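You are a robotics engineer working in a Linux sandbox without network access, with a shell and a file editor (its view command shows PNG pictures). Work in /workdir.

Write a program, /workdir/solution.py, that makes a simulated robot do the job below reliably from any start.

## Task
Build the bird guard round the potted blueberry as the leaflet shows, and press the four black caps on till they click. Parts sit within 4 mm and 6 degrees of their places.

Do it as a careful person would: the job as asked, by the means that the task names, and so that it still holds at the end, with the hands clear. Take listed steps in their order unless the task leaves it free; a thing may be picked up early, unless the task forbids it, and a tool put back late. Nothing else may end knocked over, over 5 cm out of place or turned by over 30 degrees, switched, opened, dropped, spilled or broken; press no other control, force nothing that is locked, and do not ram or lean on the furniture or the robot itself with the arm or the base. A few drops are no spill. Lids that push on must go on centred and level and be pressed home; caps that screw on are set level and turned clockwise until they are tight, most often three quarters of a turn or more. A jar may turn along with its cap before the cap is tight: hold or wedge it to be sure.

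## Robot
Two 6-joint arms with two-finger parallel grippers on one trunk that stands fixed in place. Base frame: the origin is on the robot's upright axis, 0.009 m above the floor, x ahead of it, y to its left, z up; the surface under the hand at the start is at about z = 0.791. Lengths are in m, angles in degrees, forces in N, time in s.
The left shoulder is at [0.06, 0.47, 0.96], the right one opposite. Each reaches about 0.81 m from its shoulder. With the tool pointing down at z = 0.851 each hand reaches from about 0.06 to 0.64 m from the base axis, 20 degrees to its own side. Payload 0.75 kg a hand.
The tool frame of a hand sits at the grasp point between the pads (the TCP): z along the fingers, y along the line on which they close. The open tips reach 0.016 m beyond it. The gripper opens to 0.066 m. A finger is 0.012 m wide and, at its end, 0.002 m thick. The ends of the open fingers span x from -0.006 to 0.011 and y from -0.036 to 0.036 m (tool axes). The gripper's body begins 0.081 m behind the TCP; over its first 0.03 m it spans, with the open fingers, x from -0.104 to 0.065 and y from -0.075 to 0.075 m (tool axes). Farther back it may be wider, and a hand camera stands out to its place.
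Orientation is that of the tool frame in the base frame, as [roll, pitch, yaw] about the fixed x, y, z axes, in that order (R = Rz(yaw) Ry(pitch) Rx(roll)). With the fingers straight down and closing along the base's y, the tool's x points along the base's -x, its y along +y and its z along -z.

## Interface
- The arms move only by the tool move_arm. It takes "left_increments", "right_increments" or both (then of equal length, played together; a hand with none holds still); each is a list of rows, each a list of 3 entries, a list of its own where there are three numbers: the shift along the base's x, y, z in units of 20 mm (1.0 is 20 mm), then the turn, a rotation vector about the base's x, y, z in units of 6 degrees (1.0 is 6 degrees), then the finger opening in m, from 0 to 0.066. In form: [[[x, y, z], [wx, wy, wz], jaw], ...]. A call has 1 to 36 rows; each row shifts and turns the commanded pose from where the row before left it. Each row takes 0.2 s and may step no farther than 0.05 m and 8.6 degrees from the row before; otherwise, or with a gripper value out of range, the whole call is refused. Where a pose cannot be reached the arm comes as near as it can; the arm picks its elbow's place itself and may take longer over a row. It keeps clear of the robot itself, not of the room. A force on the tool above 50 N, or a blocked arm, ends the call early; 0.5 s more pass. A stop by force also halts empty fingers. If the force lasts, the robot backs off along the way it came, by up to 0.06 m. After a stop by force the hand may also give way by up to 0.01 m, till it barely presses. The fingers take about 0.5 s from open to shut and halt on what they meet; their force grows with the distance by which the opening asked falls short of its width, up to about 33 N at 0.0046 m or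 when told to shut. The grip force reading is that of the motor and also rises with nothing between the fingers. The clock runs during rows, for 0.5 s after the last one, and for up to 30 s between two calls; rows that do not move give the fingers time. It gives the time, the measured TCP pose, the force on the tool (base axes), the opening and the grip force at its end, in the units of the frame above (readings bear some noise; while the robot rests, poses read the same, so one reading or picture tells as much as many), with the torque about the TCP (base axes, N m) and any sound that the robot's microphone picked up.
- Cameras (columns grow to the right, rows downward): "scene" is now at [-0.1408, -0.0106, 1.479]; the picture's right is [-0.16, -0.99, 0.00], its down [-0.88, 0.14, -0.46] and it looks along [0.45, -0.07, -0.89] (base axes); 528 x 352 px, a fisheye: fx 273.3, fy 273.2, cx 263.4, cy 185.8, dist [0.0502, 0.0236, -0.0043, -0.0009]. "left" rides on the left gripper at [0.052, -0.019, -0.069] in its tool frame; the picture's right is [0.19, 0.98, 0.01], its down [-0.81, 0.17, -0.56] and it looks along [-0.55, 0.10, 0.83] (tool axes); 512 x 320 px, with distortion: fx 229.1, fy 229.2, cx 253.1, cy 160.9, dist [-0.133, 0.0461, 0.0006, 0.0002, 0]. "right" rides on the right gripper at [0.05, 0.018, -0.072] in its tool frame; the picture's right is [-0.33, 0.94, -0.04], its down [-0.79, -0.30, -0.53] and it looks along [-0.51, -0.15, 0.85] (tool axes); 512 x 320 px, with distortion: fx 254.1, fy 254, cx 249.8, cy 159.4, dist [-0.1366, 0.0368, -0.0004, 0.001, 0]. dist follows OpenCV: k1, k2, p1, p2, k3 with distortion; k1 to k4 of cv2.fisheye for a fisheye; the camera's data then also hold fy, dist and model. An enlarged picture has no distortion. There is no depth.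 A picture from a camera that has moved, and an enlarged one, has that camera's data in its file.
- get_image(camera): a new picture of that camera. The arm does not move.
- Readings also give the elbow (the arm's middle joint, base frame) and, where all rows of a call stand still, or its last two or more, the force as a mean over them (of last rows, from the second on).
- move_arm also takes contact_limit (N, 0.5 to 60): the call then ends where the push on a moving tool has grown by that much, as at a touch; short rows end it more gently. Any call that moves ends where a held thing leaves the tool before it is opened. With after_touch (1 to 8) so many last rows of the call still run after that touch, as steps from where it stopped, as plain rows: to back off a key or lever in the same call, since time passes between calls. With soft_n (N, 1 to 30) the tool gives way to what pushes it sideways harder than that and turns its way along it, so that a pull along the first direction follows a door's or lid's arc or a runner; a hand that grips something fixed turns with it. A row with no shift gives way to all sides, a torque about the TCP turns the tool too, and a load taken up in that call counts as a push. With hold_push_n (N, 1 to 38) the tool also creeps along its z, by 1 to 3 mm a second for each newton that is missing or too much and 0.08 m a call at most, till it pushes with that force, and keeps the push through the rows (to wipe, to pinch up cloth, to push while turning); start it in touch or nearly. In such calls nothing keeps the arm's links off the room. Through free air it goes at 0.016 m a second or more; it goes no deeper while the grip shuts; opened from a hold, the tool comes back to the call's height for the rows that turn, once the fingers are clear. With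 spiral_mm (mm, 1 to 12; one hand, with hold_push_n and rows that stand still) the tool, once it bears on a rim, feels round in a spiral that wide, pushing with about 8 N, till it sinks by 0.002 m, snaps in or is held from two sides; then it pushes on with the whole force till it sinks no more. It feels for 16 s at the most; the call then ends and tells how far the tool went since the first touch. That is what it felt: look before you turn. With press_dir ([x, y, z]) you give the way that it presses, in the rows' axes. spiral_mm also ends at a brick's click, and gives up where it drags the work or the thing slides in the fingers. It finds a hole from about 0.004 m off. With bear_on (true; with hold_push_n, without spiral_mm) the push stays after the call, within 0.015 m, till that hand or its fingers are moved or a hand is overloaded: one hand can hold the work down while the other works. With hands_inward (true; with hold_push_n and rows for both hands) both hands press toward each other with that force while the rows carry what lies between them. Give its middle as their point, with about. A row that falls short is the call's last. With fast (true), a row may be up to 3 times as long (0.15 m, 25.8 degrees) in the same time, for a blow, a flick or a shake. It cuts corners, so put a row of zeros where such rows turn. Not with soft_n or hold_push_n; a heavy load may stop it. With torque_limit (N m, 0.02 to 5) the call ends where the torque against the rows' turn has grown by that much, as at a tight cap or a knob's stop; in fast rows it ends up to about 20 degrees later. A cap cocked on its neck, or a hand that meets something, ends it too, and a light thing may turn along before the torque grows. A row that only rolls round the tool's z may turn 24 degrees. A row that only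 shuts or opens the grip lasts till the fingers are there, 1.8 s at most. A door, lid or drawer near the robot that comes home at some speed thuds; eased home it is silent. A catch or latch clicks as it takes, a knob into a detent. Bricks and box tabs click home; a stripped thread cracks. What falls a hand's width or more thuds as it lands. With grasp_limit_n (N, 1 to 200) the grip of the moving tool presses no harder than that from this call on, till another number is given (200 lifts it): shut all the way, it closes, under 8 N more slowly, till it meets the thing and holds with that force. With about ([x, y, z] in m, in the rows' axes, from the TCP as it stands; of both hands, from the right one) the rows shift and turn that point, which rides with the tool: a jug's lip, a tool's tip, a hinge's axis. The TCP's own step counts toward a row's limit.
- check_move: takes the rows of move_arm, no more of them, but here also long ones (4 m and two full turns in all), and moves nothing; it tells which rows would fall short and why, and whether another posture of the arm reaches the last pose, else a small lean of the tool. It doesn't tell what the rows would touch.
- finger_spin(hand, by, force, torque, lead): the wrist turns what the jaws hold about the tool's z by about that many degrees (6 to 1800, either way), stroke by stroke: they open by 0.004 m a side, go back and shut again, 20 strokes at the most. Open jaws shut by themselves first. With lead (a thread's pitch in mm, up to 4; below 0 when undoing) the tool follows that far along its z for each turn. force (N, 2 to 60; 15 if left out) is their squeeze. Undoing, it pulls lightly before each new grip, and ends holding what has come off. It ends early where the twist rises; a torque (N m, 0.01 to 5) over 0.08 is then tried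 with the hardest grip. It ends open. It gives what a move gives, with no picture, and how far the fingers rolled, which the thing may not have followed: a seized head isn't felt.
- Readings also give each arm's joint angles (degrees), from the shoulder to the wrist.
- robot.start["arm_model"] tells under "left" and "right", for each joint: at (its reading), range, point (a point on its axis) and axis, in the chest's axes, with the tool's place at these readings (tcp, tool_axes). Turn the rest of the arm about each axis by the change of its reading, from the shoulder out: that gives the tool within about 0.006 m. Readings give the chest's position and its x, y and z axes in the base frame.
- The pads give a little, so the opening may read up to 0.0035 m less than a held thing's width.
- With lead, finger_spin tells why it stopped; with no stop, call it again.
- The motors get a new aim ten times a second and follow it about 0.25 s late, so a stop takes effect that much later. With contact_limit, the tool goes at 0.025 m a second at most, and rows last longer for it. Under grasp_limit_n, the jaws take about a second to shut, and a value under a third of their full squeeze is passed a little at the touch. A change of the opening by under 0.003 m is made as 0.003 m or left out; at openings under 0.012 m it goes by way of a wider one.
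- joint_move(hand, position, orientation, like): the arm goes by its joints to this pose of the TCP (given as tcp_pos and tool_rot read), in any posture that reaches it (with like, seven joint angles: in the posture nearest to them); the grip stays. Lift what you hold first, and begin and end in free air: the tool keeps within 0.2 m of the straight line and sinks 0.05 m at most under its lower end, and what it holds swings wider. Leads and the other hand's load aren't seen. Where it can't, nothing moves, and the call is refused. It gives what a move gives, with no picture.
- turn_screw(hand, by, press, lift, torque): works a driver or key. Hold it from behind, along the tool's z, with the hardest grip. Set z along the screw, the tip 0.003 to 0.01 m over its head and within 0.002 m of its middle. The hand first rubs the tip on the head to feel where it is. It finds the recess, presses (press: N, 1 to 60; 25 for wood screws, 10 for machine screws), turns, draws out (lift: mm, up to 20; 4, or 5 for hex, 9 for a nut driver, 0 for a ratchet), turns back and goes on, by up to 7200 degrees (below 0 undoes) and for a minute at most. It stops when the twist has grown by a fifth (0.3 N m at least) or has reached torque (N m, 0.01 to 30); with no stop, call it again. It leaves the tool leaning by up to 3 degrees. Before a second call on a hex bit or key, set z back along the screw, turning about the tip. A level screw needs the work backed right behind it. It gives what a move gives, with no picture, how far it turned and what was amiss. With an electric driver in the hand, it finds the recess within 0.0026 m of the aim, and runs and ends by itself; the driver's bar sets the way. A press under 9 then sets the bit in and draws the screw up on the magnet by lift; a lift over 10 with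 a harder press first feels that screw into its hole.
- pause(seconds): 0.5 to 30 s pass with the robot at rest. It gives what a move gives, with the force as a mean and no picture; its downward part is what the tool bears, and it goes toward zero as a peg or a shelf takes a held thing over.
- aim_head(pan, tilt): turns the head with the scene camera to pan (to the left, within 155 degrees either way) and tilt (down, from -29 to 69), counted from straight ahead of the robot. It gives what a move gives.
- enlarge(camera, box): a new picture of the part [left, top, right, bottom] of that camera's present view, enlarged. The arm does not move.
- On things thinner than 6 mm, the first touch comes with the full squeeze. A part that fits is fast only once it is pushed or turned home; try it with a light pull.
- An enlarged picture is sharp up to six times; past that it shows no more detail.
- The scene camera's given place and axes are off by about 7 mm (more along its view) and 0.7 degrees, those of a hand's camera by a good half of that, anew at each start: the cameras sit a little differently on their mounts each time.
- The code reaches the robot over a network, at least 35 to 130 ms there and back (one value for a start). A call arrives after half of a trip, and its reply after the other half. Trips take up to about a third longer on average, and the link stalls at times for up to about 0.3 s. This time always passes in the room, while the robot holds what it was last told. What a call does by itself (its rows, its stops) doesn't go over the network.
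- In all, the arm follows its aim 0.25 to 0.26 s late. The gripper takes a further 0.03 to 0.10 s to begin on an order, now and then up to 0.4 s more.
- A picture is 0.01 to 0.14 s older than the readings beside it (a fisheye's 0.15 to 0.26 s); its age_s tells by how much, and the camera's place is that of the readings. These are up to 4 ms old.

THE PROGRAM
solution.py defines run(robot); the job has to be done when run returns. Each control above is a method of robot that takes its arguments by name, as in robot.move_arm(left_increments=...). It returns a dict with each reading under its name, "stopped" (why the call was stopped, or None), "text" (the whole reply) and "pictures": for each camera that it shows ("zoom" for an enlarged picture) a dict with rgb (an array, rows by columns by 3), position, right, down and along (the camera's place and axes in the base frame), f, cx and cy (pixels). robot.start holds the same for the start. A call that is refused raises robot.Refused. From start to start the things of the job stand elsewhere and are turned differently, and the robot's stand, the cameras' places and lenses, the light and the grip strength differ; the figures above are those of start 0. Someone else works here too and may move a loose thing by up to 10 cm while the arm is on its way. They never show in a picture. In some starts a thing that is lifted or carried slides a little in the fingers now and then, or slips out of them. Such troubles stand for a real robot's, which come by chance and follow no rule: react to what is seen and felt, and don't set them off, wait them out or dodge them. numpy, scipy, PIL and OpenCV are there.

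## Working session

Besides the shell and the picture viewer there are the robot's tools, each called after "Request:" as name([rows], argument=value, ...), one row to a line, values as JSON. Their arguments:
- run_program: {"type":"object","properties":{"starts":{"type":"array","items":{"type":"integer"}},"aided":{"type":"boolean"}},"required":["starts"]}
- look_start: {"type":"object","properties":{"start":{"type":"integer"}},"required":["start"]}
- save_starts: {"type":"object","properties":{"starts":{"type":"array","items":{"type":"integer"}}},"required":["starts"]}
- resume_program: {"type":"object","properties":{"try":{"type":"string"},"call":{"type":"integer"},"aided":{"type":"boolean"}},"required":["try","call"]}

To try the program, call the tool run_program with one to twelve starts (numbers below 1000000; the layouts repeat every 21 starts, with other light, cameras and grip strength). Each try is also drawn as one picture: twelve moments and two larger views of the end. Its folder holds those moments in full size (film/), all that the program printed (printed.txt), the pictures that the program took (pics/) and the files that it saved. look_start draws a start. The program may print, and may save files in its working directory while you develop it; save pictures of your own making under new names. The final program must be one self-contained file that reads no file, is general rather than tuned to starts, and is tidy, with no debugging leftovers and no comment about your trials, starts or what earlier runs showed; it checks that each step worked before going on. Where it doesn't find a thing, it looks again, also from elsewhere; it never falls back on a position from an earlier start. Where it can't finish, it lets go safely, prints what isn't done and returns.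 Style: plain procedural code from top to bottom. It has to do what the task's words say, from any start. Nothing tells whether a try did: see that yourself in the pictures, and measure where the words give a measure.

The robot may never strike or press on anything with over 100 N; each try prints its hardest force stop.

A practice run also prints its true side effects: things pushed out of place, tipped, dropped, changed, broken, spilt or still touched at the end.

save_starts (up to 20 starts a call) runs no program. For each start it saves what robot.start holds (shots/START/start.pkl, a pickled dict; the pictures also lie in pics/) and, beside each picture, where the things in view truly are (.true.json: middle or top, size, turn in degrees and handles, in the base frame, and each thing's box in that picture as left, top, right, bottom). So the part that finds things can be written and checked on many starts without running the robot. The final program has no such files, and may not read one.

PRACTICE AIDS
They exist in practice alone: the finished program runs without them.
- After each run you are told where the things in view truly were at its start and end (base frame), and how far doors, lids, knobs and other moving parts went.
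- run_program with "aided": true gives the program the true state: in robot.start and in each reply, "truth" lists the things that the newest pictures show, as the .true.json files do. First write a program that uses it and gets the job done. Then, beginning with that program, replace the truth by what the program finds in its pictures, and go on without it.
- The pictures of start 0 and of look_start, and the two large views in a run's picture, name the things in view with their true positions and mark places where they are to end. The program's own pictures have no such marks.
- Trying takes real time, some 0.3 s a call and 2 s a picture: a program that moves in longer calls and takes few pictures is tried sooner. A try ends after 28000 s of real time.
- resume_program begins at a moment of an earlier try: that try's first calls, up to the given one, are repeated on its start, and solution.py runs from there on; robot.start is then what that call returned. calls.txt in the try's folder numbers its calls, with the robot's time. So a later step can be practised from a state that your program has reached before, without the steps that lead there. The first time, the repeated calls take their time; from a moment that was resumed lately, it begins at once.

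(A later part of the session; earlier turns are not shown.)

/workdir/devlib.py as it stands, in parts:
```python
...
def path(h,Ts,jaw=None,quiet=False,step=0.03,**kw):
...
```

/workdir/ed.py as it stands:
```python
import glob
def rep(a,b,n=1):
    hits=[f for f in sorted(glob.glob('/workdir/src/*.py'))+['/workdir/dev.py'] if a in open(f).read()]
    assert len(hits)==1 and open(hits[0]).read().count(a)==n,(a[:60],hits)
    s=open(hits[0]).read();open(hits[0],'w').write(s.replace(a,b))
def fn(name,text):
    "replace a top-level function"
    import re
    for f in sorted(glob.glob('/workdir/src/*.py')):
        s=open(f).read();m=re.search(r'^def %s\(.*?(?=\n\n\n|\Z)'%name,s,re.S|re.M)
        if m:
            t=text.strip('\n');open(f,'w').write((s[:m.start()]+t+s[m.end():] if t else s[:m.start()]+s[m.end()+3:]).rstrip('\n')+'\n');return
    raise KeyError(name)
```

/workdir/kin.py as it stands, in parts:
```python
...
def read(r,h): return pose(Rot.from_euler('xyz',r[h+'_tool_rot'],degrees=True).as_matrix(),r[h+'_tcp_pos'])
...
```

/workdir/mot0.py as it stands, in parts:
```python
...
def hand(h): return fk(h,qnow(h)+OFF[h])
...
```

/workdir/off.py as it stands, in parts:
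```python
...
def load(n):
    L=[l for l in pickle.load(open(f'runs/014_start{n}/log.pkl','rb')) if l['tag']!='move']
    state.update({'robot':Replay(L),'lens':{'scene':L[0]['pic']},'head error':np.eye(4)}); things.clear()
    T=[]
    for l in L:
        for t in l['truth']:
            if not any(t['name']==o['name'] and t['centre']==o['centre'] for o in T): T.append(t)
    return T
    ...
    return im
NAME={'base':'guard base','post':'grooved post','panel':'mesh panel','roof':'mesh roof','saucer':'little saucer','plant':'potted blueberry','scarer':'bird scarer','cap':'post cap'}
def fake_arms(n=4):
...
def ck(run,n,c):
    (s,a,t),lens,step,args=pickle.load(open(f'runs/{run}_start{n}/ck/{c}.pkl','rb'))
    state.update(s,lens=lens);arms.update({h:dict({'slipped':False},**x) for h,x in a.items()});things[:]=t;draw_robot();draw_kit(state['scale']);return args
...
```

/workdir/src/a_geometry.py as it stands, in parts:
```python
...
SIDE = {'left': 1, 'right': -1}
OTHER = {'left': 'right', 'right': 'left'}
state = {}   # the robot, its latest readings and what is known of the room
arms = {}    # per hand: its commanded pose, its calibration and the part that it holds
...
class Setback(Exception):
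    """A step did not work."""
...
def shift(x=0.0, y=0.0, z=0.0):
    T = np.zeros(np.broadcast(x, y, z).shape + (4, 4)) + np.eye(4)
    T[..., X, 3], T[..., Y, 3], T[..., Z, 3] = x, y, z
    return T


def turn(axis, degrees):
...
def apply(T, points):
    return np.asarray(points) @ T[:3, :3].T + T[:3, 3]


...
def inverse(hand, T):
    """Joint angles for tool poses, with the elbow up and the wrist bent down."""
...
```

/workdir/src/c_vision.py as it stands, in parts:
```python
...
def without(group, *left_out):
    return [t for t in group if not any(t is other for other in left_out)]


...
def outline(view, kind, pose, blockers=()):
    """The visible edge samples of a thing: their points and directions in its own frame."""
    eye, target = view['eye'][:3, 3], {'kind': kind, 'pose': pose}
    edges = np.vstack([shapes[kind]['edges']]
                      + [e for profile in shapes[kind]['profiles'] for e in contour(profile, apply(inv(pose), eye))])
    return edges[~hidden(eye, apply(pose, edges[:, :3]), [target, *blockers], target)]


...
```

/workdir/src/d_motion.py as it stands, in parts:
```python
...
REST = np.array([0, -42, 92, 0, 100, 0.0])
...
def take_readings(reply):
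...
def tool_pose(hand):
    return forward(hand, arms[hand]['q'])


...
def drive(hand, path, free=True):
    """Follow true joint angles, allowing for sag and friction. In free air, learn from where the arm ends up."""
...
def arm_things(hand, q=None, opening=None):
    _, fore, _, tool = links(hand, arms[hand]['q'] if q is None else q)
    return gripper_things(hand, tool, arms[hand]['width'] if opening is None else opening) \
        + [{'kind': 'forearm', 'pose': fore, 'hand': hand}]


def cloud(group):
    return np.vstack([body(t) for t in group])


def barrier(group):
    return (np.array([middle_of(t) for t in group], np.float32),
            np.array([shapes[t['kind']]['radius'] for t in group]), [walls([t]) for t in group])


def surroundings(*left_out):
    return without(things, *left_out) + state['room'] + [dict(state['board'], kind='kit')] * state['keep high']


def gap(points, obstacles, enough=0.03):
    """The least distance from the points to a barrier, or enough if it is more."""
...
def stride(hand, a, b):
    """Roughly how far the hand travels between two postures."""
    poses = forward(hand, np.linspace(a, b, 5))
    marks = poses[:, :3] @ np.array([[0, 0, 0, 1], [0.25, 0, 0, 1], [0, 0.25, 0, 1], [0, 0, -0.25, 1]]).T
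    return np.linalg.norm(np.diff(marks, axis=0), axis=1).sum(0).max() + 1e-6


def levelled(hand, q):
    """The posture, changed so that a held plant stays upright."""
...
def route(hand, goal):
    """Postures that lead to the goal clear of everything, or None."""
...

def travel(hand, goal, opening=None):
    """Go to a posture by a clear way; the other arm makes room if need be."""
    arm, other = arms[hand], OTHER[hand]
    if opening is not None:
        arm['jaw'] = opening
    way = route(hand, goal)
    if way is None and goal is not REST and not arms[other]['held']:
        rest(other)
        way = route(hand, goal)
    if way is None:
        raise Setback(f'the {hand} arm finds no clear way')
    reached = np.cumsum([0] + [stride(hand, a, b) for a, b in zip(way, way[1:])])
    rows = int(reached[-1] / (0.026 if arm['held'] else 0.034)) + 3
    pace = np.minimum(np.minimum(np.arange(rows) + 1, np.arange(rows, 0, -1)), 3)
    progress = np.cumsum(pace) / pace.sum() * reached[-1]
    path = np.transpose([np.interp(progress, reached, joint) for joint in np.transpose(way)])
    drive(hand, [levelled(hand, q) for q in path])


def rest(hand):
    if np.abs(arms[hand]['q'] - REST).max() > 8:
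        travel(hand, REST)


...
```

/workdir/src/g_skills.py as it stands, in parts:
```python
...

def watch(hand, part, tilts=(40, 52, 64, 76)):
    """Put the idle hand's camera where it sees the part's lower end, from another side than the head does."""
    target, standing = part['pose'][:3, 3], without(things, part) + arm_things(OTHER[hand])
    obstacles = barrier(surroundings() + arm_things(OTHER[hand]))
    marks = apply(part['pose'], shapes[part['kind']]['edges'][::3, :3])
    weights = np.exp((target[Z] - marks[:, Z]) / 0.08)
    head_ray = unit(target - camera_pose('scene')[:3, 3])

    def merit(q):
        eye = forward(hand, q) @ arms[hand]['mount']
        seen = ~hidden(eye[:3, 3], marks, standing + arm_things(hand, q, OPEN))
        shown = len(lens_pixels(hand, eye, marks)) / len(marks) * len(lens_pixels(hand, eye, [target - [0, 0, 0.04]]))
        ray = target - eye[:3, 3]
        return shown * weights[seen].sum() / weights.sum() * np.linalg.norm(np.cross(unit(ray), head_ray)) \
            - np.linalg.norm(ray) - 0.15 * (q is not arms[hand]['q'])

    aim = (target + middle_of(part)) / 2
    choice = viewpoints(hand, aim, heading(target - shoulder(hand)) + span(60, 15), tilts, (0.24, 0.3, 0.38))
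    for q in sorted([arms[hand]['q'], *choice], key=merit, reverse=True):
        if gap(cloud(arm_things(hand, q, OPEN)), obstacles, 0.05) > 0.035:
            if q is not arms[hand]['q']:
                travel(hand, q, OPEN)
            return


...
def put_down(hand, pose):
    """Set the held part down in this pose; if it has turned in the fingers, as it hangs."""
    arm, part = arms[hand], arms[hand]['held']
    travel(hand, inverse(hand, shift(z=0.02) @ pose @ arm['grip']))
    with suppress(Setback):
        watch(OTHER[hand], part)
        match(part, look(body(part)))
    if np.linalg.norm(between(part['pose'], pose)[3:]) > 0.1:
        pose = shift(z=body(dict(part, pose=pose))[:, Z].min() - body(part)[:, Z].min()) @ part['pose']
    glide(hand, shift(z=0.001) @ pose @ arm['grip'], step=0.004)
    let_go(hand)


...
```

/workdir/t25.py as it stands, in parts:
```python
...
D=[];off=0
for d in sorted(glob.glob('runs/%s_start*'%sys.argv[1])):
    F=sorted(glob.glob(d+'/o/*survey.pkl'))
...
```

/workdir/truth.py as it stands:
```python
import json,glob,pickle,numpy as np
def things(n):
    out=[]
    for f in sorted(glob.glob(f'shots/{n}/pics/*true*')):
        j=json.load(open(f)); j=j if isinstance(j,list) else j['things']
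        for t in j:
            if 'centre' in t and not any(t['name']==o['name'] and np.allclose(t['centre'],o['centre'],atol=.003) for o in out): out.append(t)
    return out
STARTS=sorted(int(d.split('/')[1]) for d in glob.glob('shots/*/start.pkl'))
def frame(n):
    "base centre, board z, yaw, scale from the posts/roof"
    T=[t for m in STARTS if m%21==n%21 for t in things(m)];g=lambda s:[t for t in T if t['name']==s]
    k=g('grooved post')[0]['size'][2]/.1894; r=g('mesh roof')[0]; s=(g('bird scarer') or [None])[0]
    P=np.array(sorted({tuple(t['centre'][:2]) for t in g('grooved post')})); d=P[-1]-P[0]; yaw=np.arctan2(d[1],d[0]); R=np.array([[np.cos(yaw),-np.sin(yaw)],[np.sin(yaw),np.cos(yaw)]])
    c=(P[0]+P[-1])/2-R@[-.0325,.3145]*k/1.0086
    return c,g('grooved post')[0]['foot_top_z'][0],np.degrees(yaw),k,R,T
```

```bash
cd /workdir; cat > t76.py <<'EOF'
exec(open('off.py').read())
ck('025',83,306)
c=pickle.load(open('runs/025_start83/calls.pkl','rb'))
for k,cmd,r in c:
    if 302<=k<=314:
        take_readings(r)
        L,R=arm_things('left'),arm_things('right')
        print(k,'F',r['left_wrist_force'],r['right_wrist_force'],r['right_gripper_width'],[(a['kind'],b['kind'],round(1000*float(gap(cloud([a]),barrier([b]),0.06)))) for a in L for b in R if gap(cloud([a]),barrier([b]),0.06)<.05])
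print(r['text'][-600:] if 0 else [r for k,_,r in c if k==314][0]['stopped'])
EOF
python3 t76.py; ls runs/025_start83/o | grep -E '^03(0|1|2)'; ls runs/025_start83/pics | sed -n 1,5p
```

```text
302 F [14.9, -13.2, -1.9] [10.1, 2.4, -3.1] 0.0661 []
307 F [10.3, -6.7, -2.6] [-11.2, -14.5, 2.2] 0.0164 [('finger', 'finger', 1), ('finger', 'finger', 31), ('finger', 'right', 18), ('finger', 'right', 15), ('left', 'finger', 34), ('left', 'finger', 36), ('left', 'right', 25)]
310 F [8.9, -5.1, -1.6] [-0.6, -12.2, 10.1] 0.016 [('finger', 'finger', -1), ('finger', 'finger', 32), ('finger', 'right', 7), ('finger', 'right', 15), ('left', 'finger', 33), ('left', 'finger', 34), ('left', 'right', 23)]
311 F [5.4, -2.4, -1.6] [-10.3, -20.3, 23.5] 0.0158 [('finger', 'finger', 0), ('finger', 'finger', 33), ('finger', 'right', -8), ('finger', 'right', 17), ('left', 'finger', 25), ('left', 'finger', 26), ('left', 'right', 26)]
312 F [6.0, -3.2, -0.9] [-13.2, -23.4, 32.7] 0.016 [('finger', 'finger', 0), ('finger', 'finger', 34), ('finger', 'right', -8), ('finger', 'right', 18), ('left', 'finger', 24), ('left', 'finger', 25), ('left', 'right', 26)]
313 F [6.2, -2.4, -1.2] [-8.2, -22.9, 39.0] 0.0164 [('finger', 'finger', 0), ('finger', 'finger', 34), ('finger', 'right', -8), ('finger', 'right', 18), ('left', 'finger', 25), ('left', 'finger', 26), ('left', 'right', 27)]
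314 F [-6.7, 4.8, -2.2] [-1.0, -0.1, -1.3] 0.0167 [('finger', 'finger', -1), ('finger', 'finger', 34), ('finger', 'right', -8), ('finger', 'right', 18), ('left', 'finger', 25), ('left', 'finger', 26), ('left', 'right', 27)]
stopped in row 8 (right hand): the force on the tool passed its limit at 50 N (the readings are from after the stop) (hand on the other arm); the commanded pose is now the measured one
0306_post.jpg
0306_post.pkl
0309_panel.jpg
0309_panel.pkl
0322_survey.jpg
0322_survey.pkl
0325_panel.jpg
0325_panel.pkl
000_left.json
000_left.png
000_right.json
000_right.png
000_scene.json
```

```bash
cd /workdir; cat > t76.py <<'EOF'
exec(open('off.py').read())
for d in sorted(glob.glob('runs/02[45]_start*')):
    run,n=d[5:8],d.split('start')[1]
    if not os.path.exists(d+'/ck') or not os.path.exists(d+'/calls.pkl'): continue
    first=min(int(f[:-4]) for f in os.listdir(d+'/ck'))
    ck(run,n,first)
    c=pickle.load(open(d+'/calls.pkl','rb'))
    out=[];F=[]
    for k,cmd,r in c:
        take_readings(r)
        L,R=arm_things('left'),arm_things('right')
        g=float(gap(cloud(L),barrier(R),0.03))
        if g<.012: out.append((k,round(g*1000)))
        for h in SIDE:
            f=np.linalg.norm(r[h+'_wrist_force'])
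            if f>32: F.append((k,h[0],round(f)))
    print(run,n,out,'F',F)
EOF
python3 t76.py
```

```text
024 42 [] F []
024 43 [(84, -2), (88, -10), (89, 8), (90, 8), (91, 9), (92, 9), (93, 9), (94, 8), (95, 9), (96, -7), (320, 12), (511, 11)] F [(501, 'r', 36), (581, 'l', 34)]
024 44 [(374, 11), (379, 8), (474, 9), (475, 9), (476, 9)] F []
024 54 [] F []
024 55 [] F [(505, 'l', 33)]
024 56 [] F []
024 57 [(282, 10), (283, 11)] F []
024 61 [(178, 6), (182, 3), (183, 6), (184, 7), (185, 4), (186, 4), (327, 12), (328, 11), (329, 11)] F []
024 67 [(189, 7), (190, 6), (191, 6)] F []
024 70 [] F []
025 57 [] F [(595, 'l', 32)]
025 67 [(491, 2)] F []
025 70 [] F []
025 74 [(611, -1)] F []
025 77 [(479, 11)] F []
025 79 [] F []
025 81 [] F []
025 83 [(307, 1), (310, -1), (311, -8), (312, -8), (313, -8), (314, -8), (519, 2), (520, 3)] F [(311, 'r', 33), (312, 'r', 42), (313, 'r', 46), (546, 'r', 32), (588, 'r', 33), (640, 'r', 34), (672, 'l', 32)]
```

```bash
cd /workdir; cat src/f_plan.py
```

```text
# ---------------------------------------------------------------- choosing grips

# In mm: a part's width between the jaws, by how much they open wider, and how far it sinks into its seat.
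WIDTH = {'base': 35.5, 'saucer': 2, 'plant': 53.8, 'post': 22.2, 'panel': 3.8, 'roof': 20.4, 'cap': 25.5, 'scarer': 51}
SPARE = {'base': 16, 'saucer': 11, 'plant': 14, 'post': 18, 'panel': 13, 'roof': 18, 'cap': 12, 'scarer': 15}
DEPTH = {'base': 0, 'saucer': 26, 'plant': 23, 'post': 26, 'panel': 163, 'roof': 21, 'cap': 16, 'scarer': 27}
DETOUR = 1.5  # the cost of a hand-over or of putting a part down on the way
HOPELESS = 8


def pointing(tilt, bearing=0):
    """The tool, tilted from straight down toward that bearing."""
    return turn(Z, bearing) @ turn(Y, 180 - np.asarray(tilt))


def square_grips(kind):
    """Tool poses in the part's frame that close squarely on it, each with a cost."""
    if kind == 'base':
        tilt, side = grid((0, 15, 30, 45), (-1, 1))
        return shift(0, side * mm(72), mm(30)) @ pointing(tilt), tilt / 200
    if kind == 'saucer':
        tilt, side = grid((0, 12, 24, 35, 45), (-1, 1))
        wall = shift(0, side * mm(32.3), mm(14.5)) @ turn(X, -15 * side)
        return wall @ pointing(tilt) @ shift(-0.003, 0, -0.01), (tilt / 50) ** 2
    if kind == 'plant':
        tilt = np.arange(44, 70, 4)
        return shift(z=mm(53)) @ pointing(tilt), 0.0 * tilt
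    if kind == 'post':
        tilt, height, back = grid((25, 35, 45, 55, 65, 75), (75, 100, 125, 155), (0, 0.009))
        return shift(z=mm(height)) @ pointing(tilt) @ shift(z=-back), height / 400 + 100 * back
    if kind == 'panel':
        tilt, offset = grid(np.arange(15, 90, 10), (-36, -18, 0, 18, 36, 56))
        return shift(0, -mm(offset), mm(PANEL_TOP - 5)) @ pointing(tilt, 90) @ shift(-0.002, 0, -0.005), \
            (offset / 90) ** 2
    if kind == 'roof':
        tilt, bearing = grid((10, 20, 30, 38, 45, 50), np.arange(0, 90, 15))
        return shift(z=mm(21)) @ pointing(tilt, bearing) @ shift(-0.003, 0, -0.005), (tilt / 80) ** 2
    if kind == 'scarer':
        tilt, bearing = grid(np.arange(20, 75, 8), np.arange(0, 60, 15))
        return shift(z=mm(64)) @ pointing(tilt, bearing) @ shift(-0.003, 0, 0.002), 0.0 * tilt
    tilt = np.arange(15, 170, 10)
    return shift(z=mm(21)) @ pointing(tilt) @ shift(-0.004, 0, -0.01), ((tilt - 40) / 110) ** 2


def grips(kind):
    """The square grips and, at a higher cost, askew ones for a panel or cap that is hard to get at."""
    square, costs = square_grips(kind)
    if kind == 'panel':
        askew, extra = np.concatenate([square @ turn(X, angle) for angle in (-6, 6)]), np.tile(costs, 2)
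    elif kind == 'cap':
        skew, tilt = grid(span(90, 15), np.arange(-175, 180, 7))
        askew = shift(z=mm(np.where(abs(skew) > 30, 15.5, 21))) @ turn(X, skew) @ pointing(tilt) @ shift(-0.004, 0, -0.012)
        extra = abs(skew) / 60
    else:
        return square, costs
    return np.concatenate([square, askew]), np.r_[costs, extra + 2.5]


def jaw_gap(kind, grip):
    """The opening with which the jaws go round a part, or let it go."""
    width = mm(WIDTH[kind])
    if kind == 'cap':
        points = apply(inv(grip), shapes[kind]['skin'])
        width = 2 * np.abs(points[np.abs(points[:, X] - 0.004) < 0.016, Y]).max()
    return min(width + mm(SPARE[kind]), OPEN)


def twins(kind, pose):
    """The poses that a part's symmetry makes the same."""
    if kind not in FOLD and lean(pose) > 20:
        pose = pose @ turn(Z, heading(pose[Z]))
    return pose @ turn(Z, np.arange(0, 360, FOLD.get(kind, 10)))


def drawn_back(kind, tool):
    """Where the open hand is clear of the part."""
    return shift(z=0.03) @ tool @ shift(z=-0.02) if kind == 'panel' else tool @ shift(z=-0.05)


def effort(hand, kind, tools, lift):
    """The strain of reaching these tool poses, and of lifting from them."""
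    q = np.array([inverse(hand, T) for T in
                  (drawn_back(kind, tools), tools, shift(z=lift / 2) @ tools, shift(z=lift) @ tools)])
    return strain(q).max(0) + (np.abs(np.diff(q, axis=0)).max((0, -1)) / 40) ** 4


def clearance(moving, points, obstacles):
    return min(gap(cloud(moving), obstacles, 0.02), gap(points, barrier(moving), 0.02))


def crowding(hand, kind, pose, grip, lift, points, obstacles):
    """The cost of how near the arm comes to things as it takes a part from this pose, or leaves it there."""
    tool, part = pose @ grip, [{'kind': kind, 'pose': pose}]
    back, up = drawn_back(kind, tool), min(lift, 0.04)
    wide, shut = jaw_gap(kind, grip), mm(WIDTH[kind])
    fingers, palm = 0.02, 0.004 + clearance(gripper_things(hand, tool, shut)[2:], cloud(part), barrier(part))
    for T, opening in ((tool, shut), (tool, wide), (nudge(tool, between(tool, back) / 2), wide), (back, wide),
                       (shift(z=up / 2) @ tool, shut), (shift(z=up) @ tool, shut)):
        moving = gripper_things(hand, T, opening)
        fingers = min(fingers, clearance(moving[:2], points, obstacles))
        palm = min(palm, clearance(moving[2:], points, obstacles))
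        if fingers < -0.001 or palm < 0.0005:
            return np.inf
    forearms = [arm_things(hand, q, wide)[-1] for q in inverse(hand, np.array([tool, back]))]
    if gap(cloud(forearms), obstacles) < 0:
        return np.inf
    tight = np.maximum(0, [1 - fingers / 0.007, 1.2 - palm / 0.014])
    return np.sum(tight ** 2 + tight ** 8)


def off_the_floor(hand, tools, opening, heights):
    """A quick test of which tool poses keep the fingertips and the camera above the bench and board."""
    marks = np.vstack([block((-3, 11), (-1, 1), [16]) * [0.001, opening / 2 + 0.002, 0.001],
                       arms[hand]['mount'][:3, 3] + [0.02, 0, 0]])
    points = marks @ tools[:, :3, :3].transpose(0, 2, 1) + tools[:, None, :3, 3]
    return (points[..., Z] > height_at(heights, points)).all(1)


def reach_costs(hand, part, grip, poses, lifts, heights):
    """The cost of holding a part in each of these poses, if nothing stands in the way."""
    kind, tools, costs = part['kind'], poses @ grip, np.full(len(poses), np.inf)
    sound = (tools[:, Z, Z] < 0.1) & (np.abs(tools[:, Z, Y]) < 0.4)
    if kind == 'cap':
        sound &= off_the_floor(hand, tools, jaw_gap(kind, grip), heights)
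    costs[sound] = effort(hand, kind, tools[sound], np.broadcast_to(lifts, len(poses))[sound])
    if holder(part) == hand:
        costs += np.abs(inverse(hand, tools) - arms[hand]['q']).max(-1) / 500
    return costs


def appraise(hand, part, grip, stops, points, obstacles, heights):
    """Ever closer lower bounds on the cost of a trip with this grip. The last one comes with a pose for each stop."""
    kind, tables, trip = part['kind'], [], []
    for poses, lifts, extra in stops:
        tables.append(extra + reach_costs(hand, part, grip, poses, lifts, heights))
        yield sum(table.min() for table in tables), None
    for table, (poses, lifts, _) in zip(tables, stops):
        checked = set()
        while (best := table.argmin()) not in checked:
            checked.add(best)
            lift = np.broadcast_to(lifts, len(poses))[best]
            table[best] += crowding(hand, kind, poses[best], grip, lift, points, obstacles)
            yield sum(table.min() for table in tables), None
        trip.append(poses[best])
    yield sum(table.min() for table in tables), trip


def cheapest(hand, part, choice, stops, limit=HOPELESS + 4):
    """The best grip of a choice for a trip. A stop offers poses for the part, their lifts and their costs.

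    Gives the cost, the grip's number and a pose for each stop."""
    scene = cloud(without(things, part)), barrier(surroundings(part)), relief(0)
    appraisals = [appraise(hand, part, grip, stops, *scene) for grip in choice[0]]
    bounds, trips = np.zeros(len(appraisals)), {}
    for _ in range(12000):
        g = (choice[1] + bounds).argmin()
        if choice[1][g] + bounds[g] > limit:
            break
        if trips.get(g):
            return choice[1][g] + bounds[g], g, trips[g]
        bounds[g], trips[g] = next(appraisals[g])
    return np.inf, g, None


def depth(kind, seat):
    """How far a part sinks into a seat, which may also be one of the board's holders."""
    return mm(DEPTH[kind] if seat[Z, 3] > state['board height'] + 0.003 else HOLDER_TOP)


def seat_stop(kind, seat):
    """Deep in its seat, a part may be let go a little early, where the posts leave the hand no room."""
    poses = twins(kind, seat)
    number, early = grid(range(len(poses)), np.arange(0, depth(kind, seat) / 3.6, 0.01))
    return shift(z=early) @ poses[number], depth(kind, seat) + 0.012 - early, early / 0.03


def hand_over_plans(hand, part, seat, choice, fetch):
    """Ways to pass the part in the air to the other hand, which takes it from the opposite side."""
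    kind, taker = part['kind'], OTHER[hand]
    second, second_costs = square_grips(kind)
    x, y, z, yaw = grid((0.22, 0.28, 0.34), span(0.08, 0.08), (0.1, 0.16), np.arange(0, 360, 90))
    meetings = shift(x, y, z + state['board height']) @ turn(Z, yaw)
    opening = jaw_gap(kind, second[0])
    givers = [gripper_things(hand, grip, opening) for grip in choice[0]]
    found = 0
    while found < 4 and np.isfinite(second_costs).sum() > len(second) / 2:
        onward, s, _ = cheapest(taker, part, (second, second_costs), [seat_stop(kind, seat)], HOPELESS)
        if onward == np.inf:  # then the part has to be handed back, to a better grip
            onward, s, _ = cheapest(taker, part, (second, second_costs), [(meetings, 0, HOPELESS)])
        second_costs[s] = np.inf
        opposite = turn(Z, 180) @ second[s]
        other = gripper_things(taker, opposite, opening)
        room = np.array([clearance(giver, cloud(other), barrier(other)) for giver in givers])
        costs = choice[1] + np.where(room < 0.005, np.inf, (1 - room / 0.02) ** 2)
        cost, g, poses = cheapest(hand, part, (choice[0], costs),
                                  fetch + [(meetings, 0, effort(taker, kind, meetings @ opposite, 0))])
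        found += cost < np.inf or onward == np.inf
        yield {'cost': cost + onward + DETOUR, 'way': 'hand over', 'hand': hand, 'grip': choice[0][g], 'poses': poses,
               'next grip': second[s]}


def free_spots(part):
    """Places on the board before the base where there is room to put the part down."""
    x, y = grid((-115, -85), span(240, 60))
    spots = apply(state['board']['pose'], mm(np.c_[x, y, 0 * x]))
    obstacles = barrier(without(things, part, state['board']))
    room = np.array([gap(spot[None] + [0, 0, 0.01], obstacles, 0.1) for spot in spots])
    return spots[room > min(0.05, 0.9 * room.max())]


def put_down_plans(hand, part, seat, choice, fetch):
    """Ways to put the part down so that it can be taken up with a better grip, or by the other hand."""
    kind, spots = part['kind'], free_spots(part)
    grip, costs = square_grips(kind)
    ways = lying([0, *FALLEN[kind]], 30)[11:] if kind == 'cap' else stances(kind)[::2]
    poses = np.array([twins(kind, pose) for stance in ways for pose in resting(kind, stance, spots, relief())])
    tools = poses[:, :, None] @ grip
    sound = (tools[..., Z, Z] < -0.6) & (np.abs(tools[..., Z, Y]) < (0.05 if kind == 'cap' else 0.4))
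    hope = np.full(len(poses), np.inf)
    for taker in SIDE:
        seating = [cheapest(taker, part, (g[None], c[None]), [seat_stop(kind, seat)])[0] for g, c in zip(grip, costs)]
        taking = np.where(sound, strain(inverse(taker, tools)), np.inf)
        hope = np.minimum(hope, (taking + np.minimum(seating, HOPELESS)).min((1, 2)))
    for _ in range(4):
        stop = poses.reshape(-1, 4, 4), 0.03, np.repeat(hope, poses.shape[1])
        cost, g, trip = cheapest(hand, part, choice, fetch + [stop], 2 * HOPELESS)
        if cost == np.inf:
            return
        chosen = np.abs(poses - trip[-1]).max((2, 3)).min(1).argmin()
        stops = [(poses[chosen], 0.035, 0), seat_stop(kind, seat)]
        onward = min(HOPELESS + 4, *(cheapest(taker, part, (grip, costs), stops)[0] for taker in SIDE))
        yield {'cost': cost - hope[chosen] + onward + DETOUR, 'way': 'put down', 'hand': hand, 'grip': choice[0][g],
               'poses': trip}
        if onward < hope[chosen] + 1.5:
            return
        hope[chosen] = onward


def headroom(part, seat):
    """How far a part has to be lifted to be free."""
    miss = seat[:3, 3] - part['pose'][:3, 3]
    return max(0.035, (miss[Z] + depth(part['kind'], seat) + 0.012) * (np.linalg.norm(miss[:2]) < 0.025))


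def plan(parts, seat):
    """The best next trip for one of these parts toward the seat."""
    plans, trips = [], []
    for part in parts:
        kind, hand = part['kind'], holder(part)
        if hand:
            trips.append((hand, part, seat, (arms[hand]['grip'][None], np.zeros(1)), []))
        else:
            fetch = twins(kind, part['pose']), headroom(part, seat), 0
            trips += [(hand, part, seat, grips(kind), [fetch]) for hand in SIDE]
    trips = [trip for trip in trips if not trip[4] or cheapest(*trip[:2], *trip[3:])[0] < np.inf]
    for hand, part, _, choice, fetch in trips:
        cost, g, poses = cheapest(hand, part, choice, fetch + [seat_stop(part['kind'], seat)])
        plans.append({'cost': cost, 'way': 'seat', 'hand': hand, 'grip': choice[0][g], 'poses': poses, 'part': part})
    if plans and min(p['cost'] for p in plans) > DETOUR + 0.7:
        for trip in trips:
            detours = hand_over_plans if trip[1]['kind'] in ('post', 'panel') else put_down_plans
            plans += [dict(p, part=trip[1]) for p in detours(*trip)]
    if not plans or min(p['cost'] for p in plans) == np.inf:
        for part in parts:
            part['lost'] = not holder(part)
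        raise Setback(f"no hand can take the {parts[0]['kind']} to its place")
    return min(plans, key=lambda p: p['cost'])


def seats():
    """Each part's pose on the base in the leaflet's order, the far ones first."""
    corners = [(PITCH, PITCH), (PITCH, -PITCH), (-PITCH, -PITCH), (-PITCH, PITCH)]
    roof = BASE_FLOOR + POST_SHOULDER
    order = [('saucer', 0, 0, BASE_FLOOR, 0), ('plant', 0, 0, BASE_FLOOR + SAUCER_FLOOR, 0)]
    order += [('post', x, y, BASE_FLOOR, 0) for x, y in corners]
    order += [('panel', PITCH, 0, BASE_TOP, yaw) for yaw in (0, -90, 90, 180)]
    order += [('roof', 0, 0, roof, 0)] + [('cap', x, y, roof + ROOF_PLATE, 0) for x, y in corners]
    order += [('scarer', 0, 0, roof + ROOF_PLATE, 0)]
    return [(kind, turn(Z, yaw) @ shift(*mm([x, y, z]))) for kind, x, y, z, yaw in order]


def best_stand():
    """The pose near its present one in which the arms best get the panels into all sides of the base."""
    base, (grip, costs) = things[0], square_grips('panel')
    posts = [{'kind': kind, 'pose': base['pose'] @ seat} for kind, seat in seats() if kind == 'post']
    sides = [seat_stop(kind, base['pose'] @ seat) for kind, seat in seats() if kind == 'panel']
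    scene = cloud(posts), barrier(posts)
    costs = costs[:, None] + [[crowding('left', 'panel', pose, g, 0, *scene) for pose in sides[0][0]] for g in grip]
    obstacles = barrier(without(things, base, state['board']))
    x, y, yaw = grid(span(0.03, 0.015)[:3], span(0.03, 0.015), span(24, 8))
    best = np.inf, base['pose']
    for pose, distance, angle in zip(shift(x, y) @ base['pose'] @ turn(Z, yaw), np.hypot(x, y), np.abs(yaw)):
        moved = distance + angle > 0
        if distance < 0.035 and (not moved or gap(body({'kind': 'base', 'pose': pose}), obstacles) > 0.012):
            cost = moved + 10 * distance + (angle / 22) ** 3
            for poses, lifts, extra in sides:
                tools = pose @ inv(base['pose']) @ poses @ grip[:, None]
                efforts = [effort(hand, 'panel', tools, lifts) for hand in SIDE]
                cost += min(HOPELESS, (costs + extra + efforts).min())
            best = min(best, (cost, pose), key=lambda pair: pair[0])
    return best[1]
```

```bash
cd /workdir; python3 - <<'EOF'
from ed import *
fn('travel','''def travel(hand, goal, opening=None):
    """Go to a posture by a clear way; the other arm, if idle, makes room when it is near."""
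    arm, other = arms[hand], OTHER[hand]
    if opening is not None:
        arm['jaw'] = opening
    may_leave = goal is not REST and not arms[other]['held']
    crowded = gap(cloud(arm_things(hand, goal)), barrier(arm_things(other)), 0.07) < 0.06
    way = None if may_leave and crowded else route(hand, goal)
    if way is None and may_leave:
        rest(other)
        way = route(hand, goal)
    if way is None:
        raise Setback(f'the {hand} arm finds no clear way')
    reached = np.cumsum([0] + [stride(hand, a, b) for a, b in zip(way, way[1:])])
    rows = int(reached[-1] / (0.026 if arm['held'] else 0.034)) + 3
    pace = np.minimum(np.minimum(np.arange(rows) + 1, np.arange(rows, 0, -1)), 3)
    progress = np.cumsum(pace) / pace.sum() * reached[-1]
    path = np.transpose([np.interp(progress, reached, joint) for joint in np.transpose(way)])
    drive(hand, [levelled(hand, q) for q in path])
''')
rep('''def watch(hand, part, tilts=(40, 52, 64, 76)):
    """Put the idle hand's camera where it sees the part's lower end, from another side than the head does."""
    target, standing = part['pose'][:3, 3], without(things, part) + arm_things(OTHER[hand])
    obstacles = barrier(surroundings() + arm_things(OTHER[hand]))
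''','''def watch(hand, part, tilts=(40, 52, 64, 76), descent=0):
    """Put the idle hand's camera where it sees the part's lower end, from another side than the head does.

    It leaves room for that descent of the other hand."""
    other = OTHER[hand]
    target, standing = part['pose'][:3, 3], without(things, part) + arm_things(other)
    lowered = inverse(other, shift(z=-np.linspace(0, descent, 4)) @ tool_pose(other))
    obstacles = barrier(surroundings() + [t for q in lowered for t in arm_things(other, q)])
''')
rep('''    watch(OTHER[hand], part)
    clicks = state['clicks']''','''    watch(OTHER[hand], part, descent=way[0][Z, 3] - early)
    clicks = state['clicks']''')
EOF
cat > t77.py <<'EOF'
exec(open('off.py').read())
for d in sorted(glob.glob('runs/02[1-5]_start*')):
    fs=sorted(glob.glob(d+'/o/*_post.pkl'))
    if not fs: continue
    (s,a,t),vs,part,T=pickle.load(open(fs[0],'rb'))
    for f in sorted(glob.glob(d+'/o/*_plant.pkl'))[-1:]:
        (s,a,t),vs,part,T=pickle.load(open(f,'rb'))
        g=lambda n:[u for u in T if u['name']==n][0]
        try: b,p,sa=g('guard base'),g('potted blueberry'),g('little saucer')
        except Exception as e: print(d,e); continue
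        e=1000*np.subtract(p['centre'],b['centre']);es=1000*np.subtract(sa['centre'],b['centre'])
        print(d[5:],e,es,{k:v for k,v in p.items() if k not in('name','centre','box')})
EOF
python3 t77.py | cut -c1-260
```

```text
runs/021_start22 list index out of range
runs/021_start24 list index out of range
runs/021_start30 list index out of range
runs/021_start32 list index out of range
runs/021_start34 list index out of range
runs/021_start37 list index out of range
021_start40 [-2. -1. 70.] [ 0.  0. -1.] {'size': [0.066, 0.068, 0.154], 'yaw': -84.0, 'tilt': 0, 'foot_top_z': [0.829, 0.984]}
021_start41 [-1.  0. 67.] [ 0.  0. -2.] {'size': [0.063, 0.066, 0.148], 'yaw': -39.0, 'tilt': 0, 'foot_top_z': [0.813, 0.961]}
021_start46 [ 0. -1. 69.] [ 1.  0. -2.] {'size': [0.064, 0.067, 0.151], 'yaw': -42.0, 'tilt': 0, 'foot_top_z': [0.824, 0.975]}
021_start49 [ 2.  0. 71.] [ 0. -1. -1.] {'size': [0.065, 0.068, 0.154], 'yaw': 167.0, 'tilt': 0, 'foot_top_z': [0.819, 0.973]}
runs/024_start42 list index out of range
runs/024_start43 list index out of range
runs/024_start44 list index out of range
runs/024_start54 list index out of range
024_start55 [-1. -2. 67.] [ 0.  0. -2.] {'size': [0.063, 0.065, 0.148], 'yaw': 7.0, 'tilt': 0, 'foot_top_z': [0.817, 0.965]}
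runs/024_start56 list index out of range
runs/024_start57 list index out of range
024_start61 [-2.  0. 70.] [ 1.  0. -1.] {'size': [0.066, 0.068, 0.154], 'yaw': -83.0, 'tilt': 0, 'foot_top_z': [0.829, 0.984]}
024_start67 [ 0. -1. 69.] [ 0.  1. -2.] {'size': [0.064, 0.067, 0.151], 'yaw': -42.0, 'tilt': 0, 'foot_top_z': [0.824, 0.975]}
runs/025_start57 list index out of range
025_start67 [-1.  0. 69.] [-1. -1. -2.] {'size': [0.064, 0.067, 0.151], 'yaw': -45.0, 'tilt': 0, 'foot_top_z': [0.824, 0.975]}
025_start70 [ 1.  2. 71.] [ 0.  0. -1.] {'size': [0.065, 0.068, 0.154], 'yaw': 168.0, 'tilt': 0, 'foot_top_z': [0.819, 0.973]}
runs/025_start74 list index out of range
runs/025_start77 list index out of range
runs/025_start79 list index out of range
runs/025_start81 list index out of range
runs/025_start83 list index out of range
```

```bash
cd /workdir; cat > t77.py <<'EOF'
exec(open('off.py').read())
for d in sorted(glob.glob('runs/02[0-5]_start*')):
    last=None
    for f in sorted(glob.glob(d+'/o/*_post.pkl'))[:12]+sorted(glob.glob(d+'/o/*_scarer.pkl'))[-1:]:
        (s,a,t),vs,part,T=pickle.load(open(f,'rb'))
        g=lambda n:[u for u in T if u['name'].startswith(n) and 'centre' in u][0]
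        try: last=g('guard base'),g('potted blueberry'),g('little saucer')
        except Exception as e: continue
    if not last: print(d,sorted(set(u['name'] for u in T))); continue
    b,p,sa=last
    e=1000*np.subtract(p['centre'],b['centre']);es=1000*np.subtract(sa['centre'],b['centre'])
    print(d[5:],e,es,p['yaw'],p['tilt'],apply(turn(Z,-p['yaw']),e)[:2])
EOF
python3 t77.py | cut -c1-360
```

```text
runs/020_start0 ['bird scarer', 'grooved post', 'little saucer', 'mesh panel', 'mesh roof', 'post cap', 'potted blueberry']
020_start1 [-1. -3. 71.] [ 0. -1. -2.] -31.0 0 [ 0.69 -3.09]
020_start13 [-1. -2. 67.] [ 0.  1. -1.] 5.0 0 [-1.17 -1.91]
runs/020_start14 ['bird scarer', 'grooved post', 'little saucer', 'mesh panel', 'mesh roof', 'post cap', 'potted blueberry']
runs/020_start18 ['bird scarer', 'grooved post', 'little saucer', 'mesh panel', 'mesh roof', 'post cap', 'potted blueberry']
runs/020_start2 ['bird scarer', 'grooved post', 'little saucer', 'mesh panel', 'mesh roof', 'post cap', 'potted blueberry']
runs/020_start31 ['bird scarer', 'grooved post', 'little saucer', 'mesh panel', 'mesh roof', 'post cap', 'potted blueberry']
020_start4 [-2. -1. 68.] [-1.  0. -2.] -50.0 0 [-0.52 -2.17]
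020_start6 [ 0.  0. 69.] [ 0.  0. -2.] -49.0 0 [0. 0.]
runs/020_start7 ['bird scarer', 'grooved post', 'little saucer', 'mesh panel', 'mesh roof', 'post cap', 'potted blueberry']
runs/021_start22 ['bird scarer', 'grooved post', 'little saucer', 'mesh panel', 'mesh roof', 'post cap', 'potted blueberry']
runs/021_start24 ['bird scarer', 'grooved post', 'little saucer', 'mesh panel', 'mesh roof', 'post cap', 'potted blueberry']
runs/021_start30 ['bird scarer', 'grooved post', 'little saucer', 'mesh panel', 'mesh roof', 'post cap', 'potted blueberry']
runs/021_start32 ['bird scarer', 'grooved post', 'little saucer', 'mesh panel', 'mesh roof', 'post cap', 'potted blueberry']
runs/021_start34 ['bird scarer', 'grooved post', 'little saucer', 'mesh panel', 'mesh roof', 'post cap', 'potted blueberry']
runs/021_start35 ['bird scarer', 'grooved post', 'little saucer', 'mesh panel', 'mesh roof', 'post cap', 'potted blueberry']
runs/021_start37 ['bird scarer', 'grooved post', 'little saucer', 'mesh panel', 'mesh roof', 'post cap', 'potted blueberry']
021_start40 [-2.  0. 70.] [ 0.  1. -1.] -84.0 0 [-0.21 -1.99]
021_start41 [-2.  0. 67.] [ 0.  0. -2.] -39.0 0 [-1.55 -1.26]
021_start46 [-3.  1. 69.] [ 0.  0. -2.] -41.0 0 [-2.92 -1.21]
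021_start49 [ 2.  1. 71.] [ 0. -1. -1.] 168.0 0 [-1.75 -1.39]
runs/022_start22 ['bird guard leaflet', 'bird scarer', 'grooved post', 'little saucer', 'mesh panel', 'mesh roof', 'post cap', 'potted blueberry']
runs/023_start21 ['bird scarer', 'grooved post', 'little saucer', 'mesh panel', 'mesh roof', 'post cap', 'potted blueberry']
023_start41 [-154. -229.   58.] [-145. -123.   -7.] -95.0 0 [ 241.55 -133.46]
023_start46 [-138. -247.   59.] [-137. -139.   -7.] -90.0 0 [ 247. -138.]
runs/024_start42 ['bird scarer', 'grooved post', 'little saucer', 'mesh panel', 'mesh roof', 'post cap', 'potted blueberry']
runs/024_start43 ['bird scarer', 'grooved post', 'little saucer', 'mesh panel', 'mesh roof', 'post cap', 'potted blueberry']
runs/024_start44 ['bird scarer', 'grooved post', 'little saucer', 'mesh panel', 'mesh roof', 'post cap', 'potted blueberry']
runs/024_start54 ['bird scarer', 'grooved post', 'little saucer', 'mesh panel', 'mesh roof', 'post cap', 'potted blueberry']
024_start55 [-1. -2. 67.] [ 0.  0. -2.] 7.0 0 [-1.24 -1.86]
runs/024_start56 ['bird scarer', 'grooved post', 'little saucer', 'mesh panel', 'mesh roof', 'post cap', 'potted blueberry']
runs/024_start57 ['bird scarer', 'grooved post', 'little saucer', 'mesh panel', 'mesh roof', 'post cap', 'potted blueberry']
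024_start61 [-2.  0. 70.] [ 1.  1. -1.] -83.0 0 [-0.24 -1.99]
024_start67 [-1. -1. 69.] [-1.  1. -2.] -42.0 0 [-0.07 -1.41]
runs/024_start70 ['bird scarer', 'grooved post', 'guard base', 'little saucer', 'mesh panel', 'mesh roof', 'post cap', 'potted blueberry']
runs/025_start57 ['bird scarer', 'grooved post', 'little saucer', 'mesh panel', 'mesh roof', 'post cap', 'potted blueberry']
025_start67 [-1.  0. 69.] [-1. -1. -2.] -45.0 0 [-0.71 -0.71]
025_start70 [ 1.  1. 71.] [ 0.  0. -1.] 168.0 0 [-0.77 -1.19]
runs/025_start74 ['bird scarer', 'grooved post', 'little saucer', 'mesh panel', 'mesh roof', 'post cap', 'potted blueberry']
runs/025_start77 ['bird scarer', 'grooved post', 'little saucer', 'mesh panel', 'mesh roof', 'post cap', 'potted blueberry']
runs/025_start79 ['bird scarer', 'grooved post', 'little saucer', 'mesh panel', 'mesh roof', 'post cap', 'potted blueberry']
runs/025_start81 ['bird scarer', 'grooved post', 'little saucer', 'mesh panel', 'mesh roof', 'post cap', 'potted blueberry']
runs/025_start83 ['bird scarer', 'grooved post', 'little saucer', 'mesh panel', 'mesh roof', 'post cap', 'potted blueberry']
```

```bash
cd /workdir; cat > t77.py <<'EOF'
exec(open('off.py').read())
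for d in sorted(glob.glob('runs/%s_start*'%sys.argv[1])):
    last=None
    for f in sorted(glob.glob(d+'/o/*_scarer.pkl'))[-2:]:
        (s,a,t),vs,part,T=pickle.load(open(f,'rb'))
        g=lambda n:[u for u in T if u['name'].startswith(n) and 'centre' in u]
        P=np.unique([u['centre'] for u in g('grooved post')],axis=0)
        if len(P)==4 and g('potted') and g('little s') and g('mesh roof'): last=P.mean(0),g('potted blueberry')[0],g('little saucer')[0],g('mesh roof')[0]
    if not last: continue
    b,p,sa,r=last
    e,es,er=[1000*np.subtract(u['centre'],b)[:2] for u in(p,sa,r)]
    print(d[5:],'plant',e,'%.1f'%np.linalg.norm(e),'own frame',apply(turn(Z,-p['yaw']),[*e,0])[:2],'saucer',es,'roof',er,bool(g('guard base')))
EOF
python3 t77.py '0[12]?' | cut -c1-360
```

```text
020_start0 plant [-1.5 -0.5] 1.6 own frame [-0.92 -1.29] saucer [-0.5  0.5] roof [-1.5 -0.5] False
020_start18 plant [-0.25  1.25] 1.3 own frame [-0.95  0.85] saucer [0.75 0.25] roof [-0.25 -1.75] False
020_start2 plant [-1.75  0.5 ] 1.8 own frame [-1.79 -0.35] saucer [ 0.25 -0.5 ] roof [ 0.25 -0.5 ] False
020_start31 plant [-2.   -0.25] 2.0 own frame [-1.45 -1.4 ] saucer [-0.    0.75] roof [-2.   -0.25] False
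020_start6 plant [-0.25 -0.25] 0.4 own frame [ 0.02 -0.35] saucer [-0.25 -0.25] roof [ 0.75 -0.25] False
021_start24 plant [-1.5 -0.5] 1.6 own frame [-0.96 -1.25] saucer [ 0.5 -0.5] roof [-0.5 -0.5] False
021_start30 plant [-0.5 -2.5] 2.5 own frame [ 1.02 -2.33] saucer [ 0.5 -1.5] roof [ 0.5 -1.5] False
021_start32 plant [-1. -1.] 1.4 own frame [-0.12 -1.41] saucer [0. 1.] roof [-1.  0.] False
021_start37 plant [ 1.  -1.5] 1.8 own frame [-1.33 -1.22] saucer [ 0.  -0.5] roof [ 0.  -0.5] False
021_start46 plant [-3.    0.75] 3.1 own frame [-2.76 -1.4 ] saucer [ 0.   -0.25] roof [0.   0.75] True
024_start42 plant [-1.5 -0.5] 1.6 own frame [-0.94 -1.27] saucer [ 0.5 -0.5] roof [-0.5 -1.5] False
024_start43 plant [-1.5 -0.5] 1.6 own frame [-0.99 -1.24] saucer [-0.5 -0.5] roof [-0.5 -1.5] False
024_start44 plant [ 0. -1.] 1.0 own frame [ 0.47 -0.88] saucer [1. 0.] roof [ 0. -1.] False
024_start54 plant [-1.    1.75] 2.0 own frame [-1.97  0.43] saucer [ 0.   -0.25] roof [ 2.   -1.25] False
024_start56 plant [-0.5  0.5] 0.7 own frame [-0.71  0.02] saucer [-0.5  0.5] roof [-0.5  0.5] False
024_start61 plant [-2.5  0.5] 2.5 own frame [-0.8  -2.42] saucer [0.5 1.5] roof [-1.5 -0.5] False
025_start57 plant [-3.5   0.25] 3.5 own frame [-2.48 -2.48] saucer [0.5  0.25] roof [-1.5   0.25] False
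025_start67 plant [-0.5   0.25] 0.6 own frame [-0.53 -0.18] saucer [-0.5  -0.75] roof [1.5  0.25] True
025_start70 plant [0.75 0.75] 1.1 own frame [-0.58 -0.89] saucer [-0.25 -0.25] roof [-1.25 -1.25] True
025_start74 plant [-1.5 -0.5] 1.6 own frame [-0.8  -1.36] saucer [-0.5 -0.5] roof [ 1.5 -0.5] False
025_start77 plant [-1.5  0. ] 1.5 own frame [-1.06 -1.06] saucer [1.5 0. ] roof [-0.5  2. ] False
025_start79 plant [ 1.25 -0.75] 1.5 own frame [-0.3  -1.43] saucer [-0.75  0.25] roof [1.25 0.25] False
025_start81 plant [-1.25 -0.25] 1.3 own frame [-0.83 -0.97] saucer [ 0.75 -0.25] roof [ 0.75 -1.25] False
025_start83 plant [-1.  -3.5] 3.6 own frame [ 1.43 -3.35] saucer [ 0.  -1.5] roof [1.  1.5] False
```

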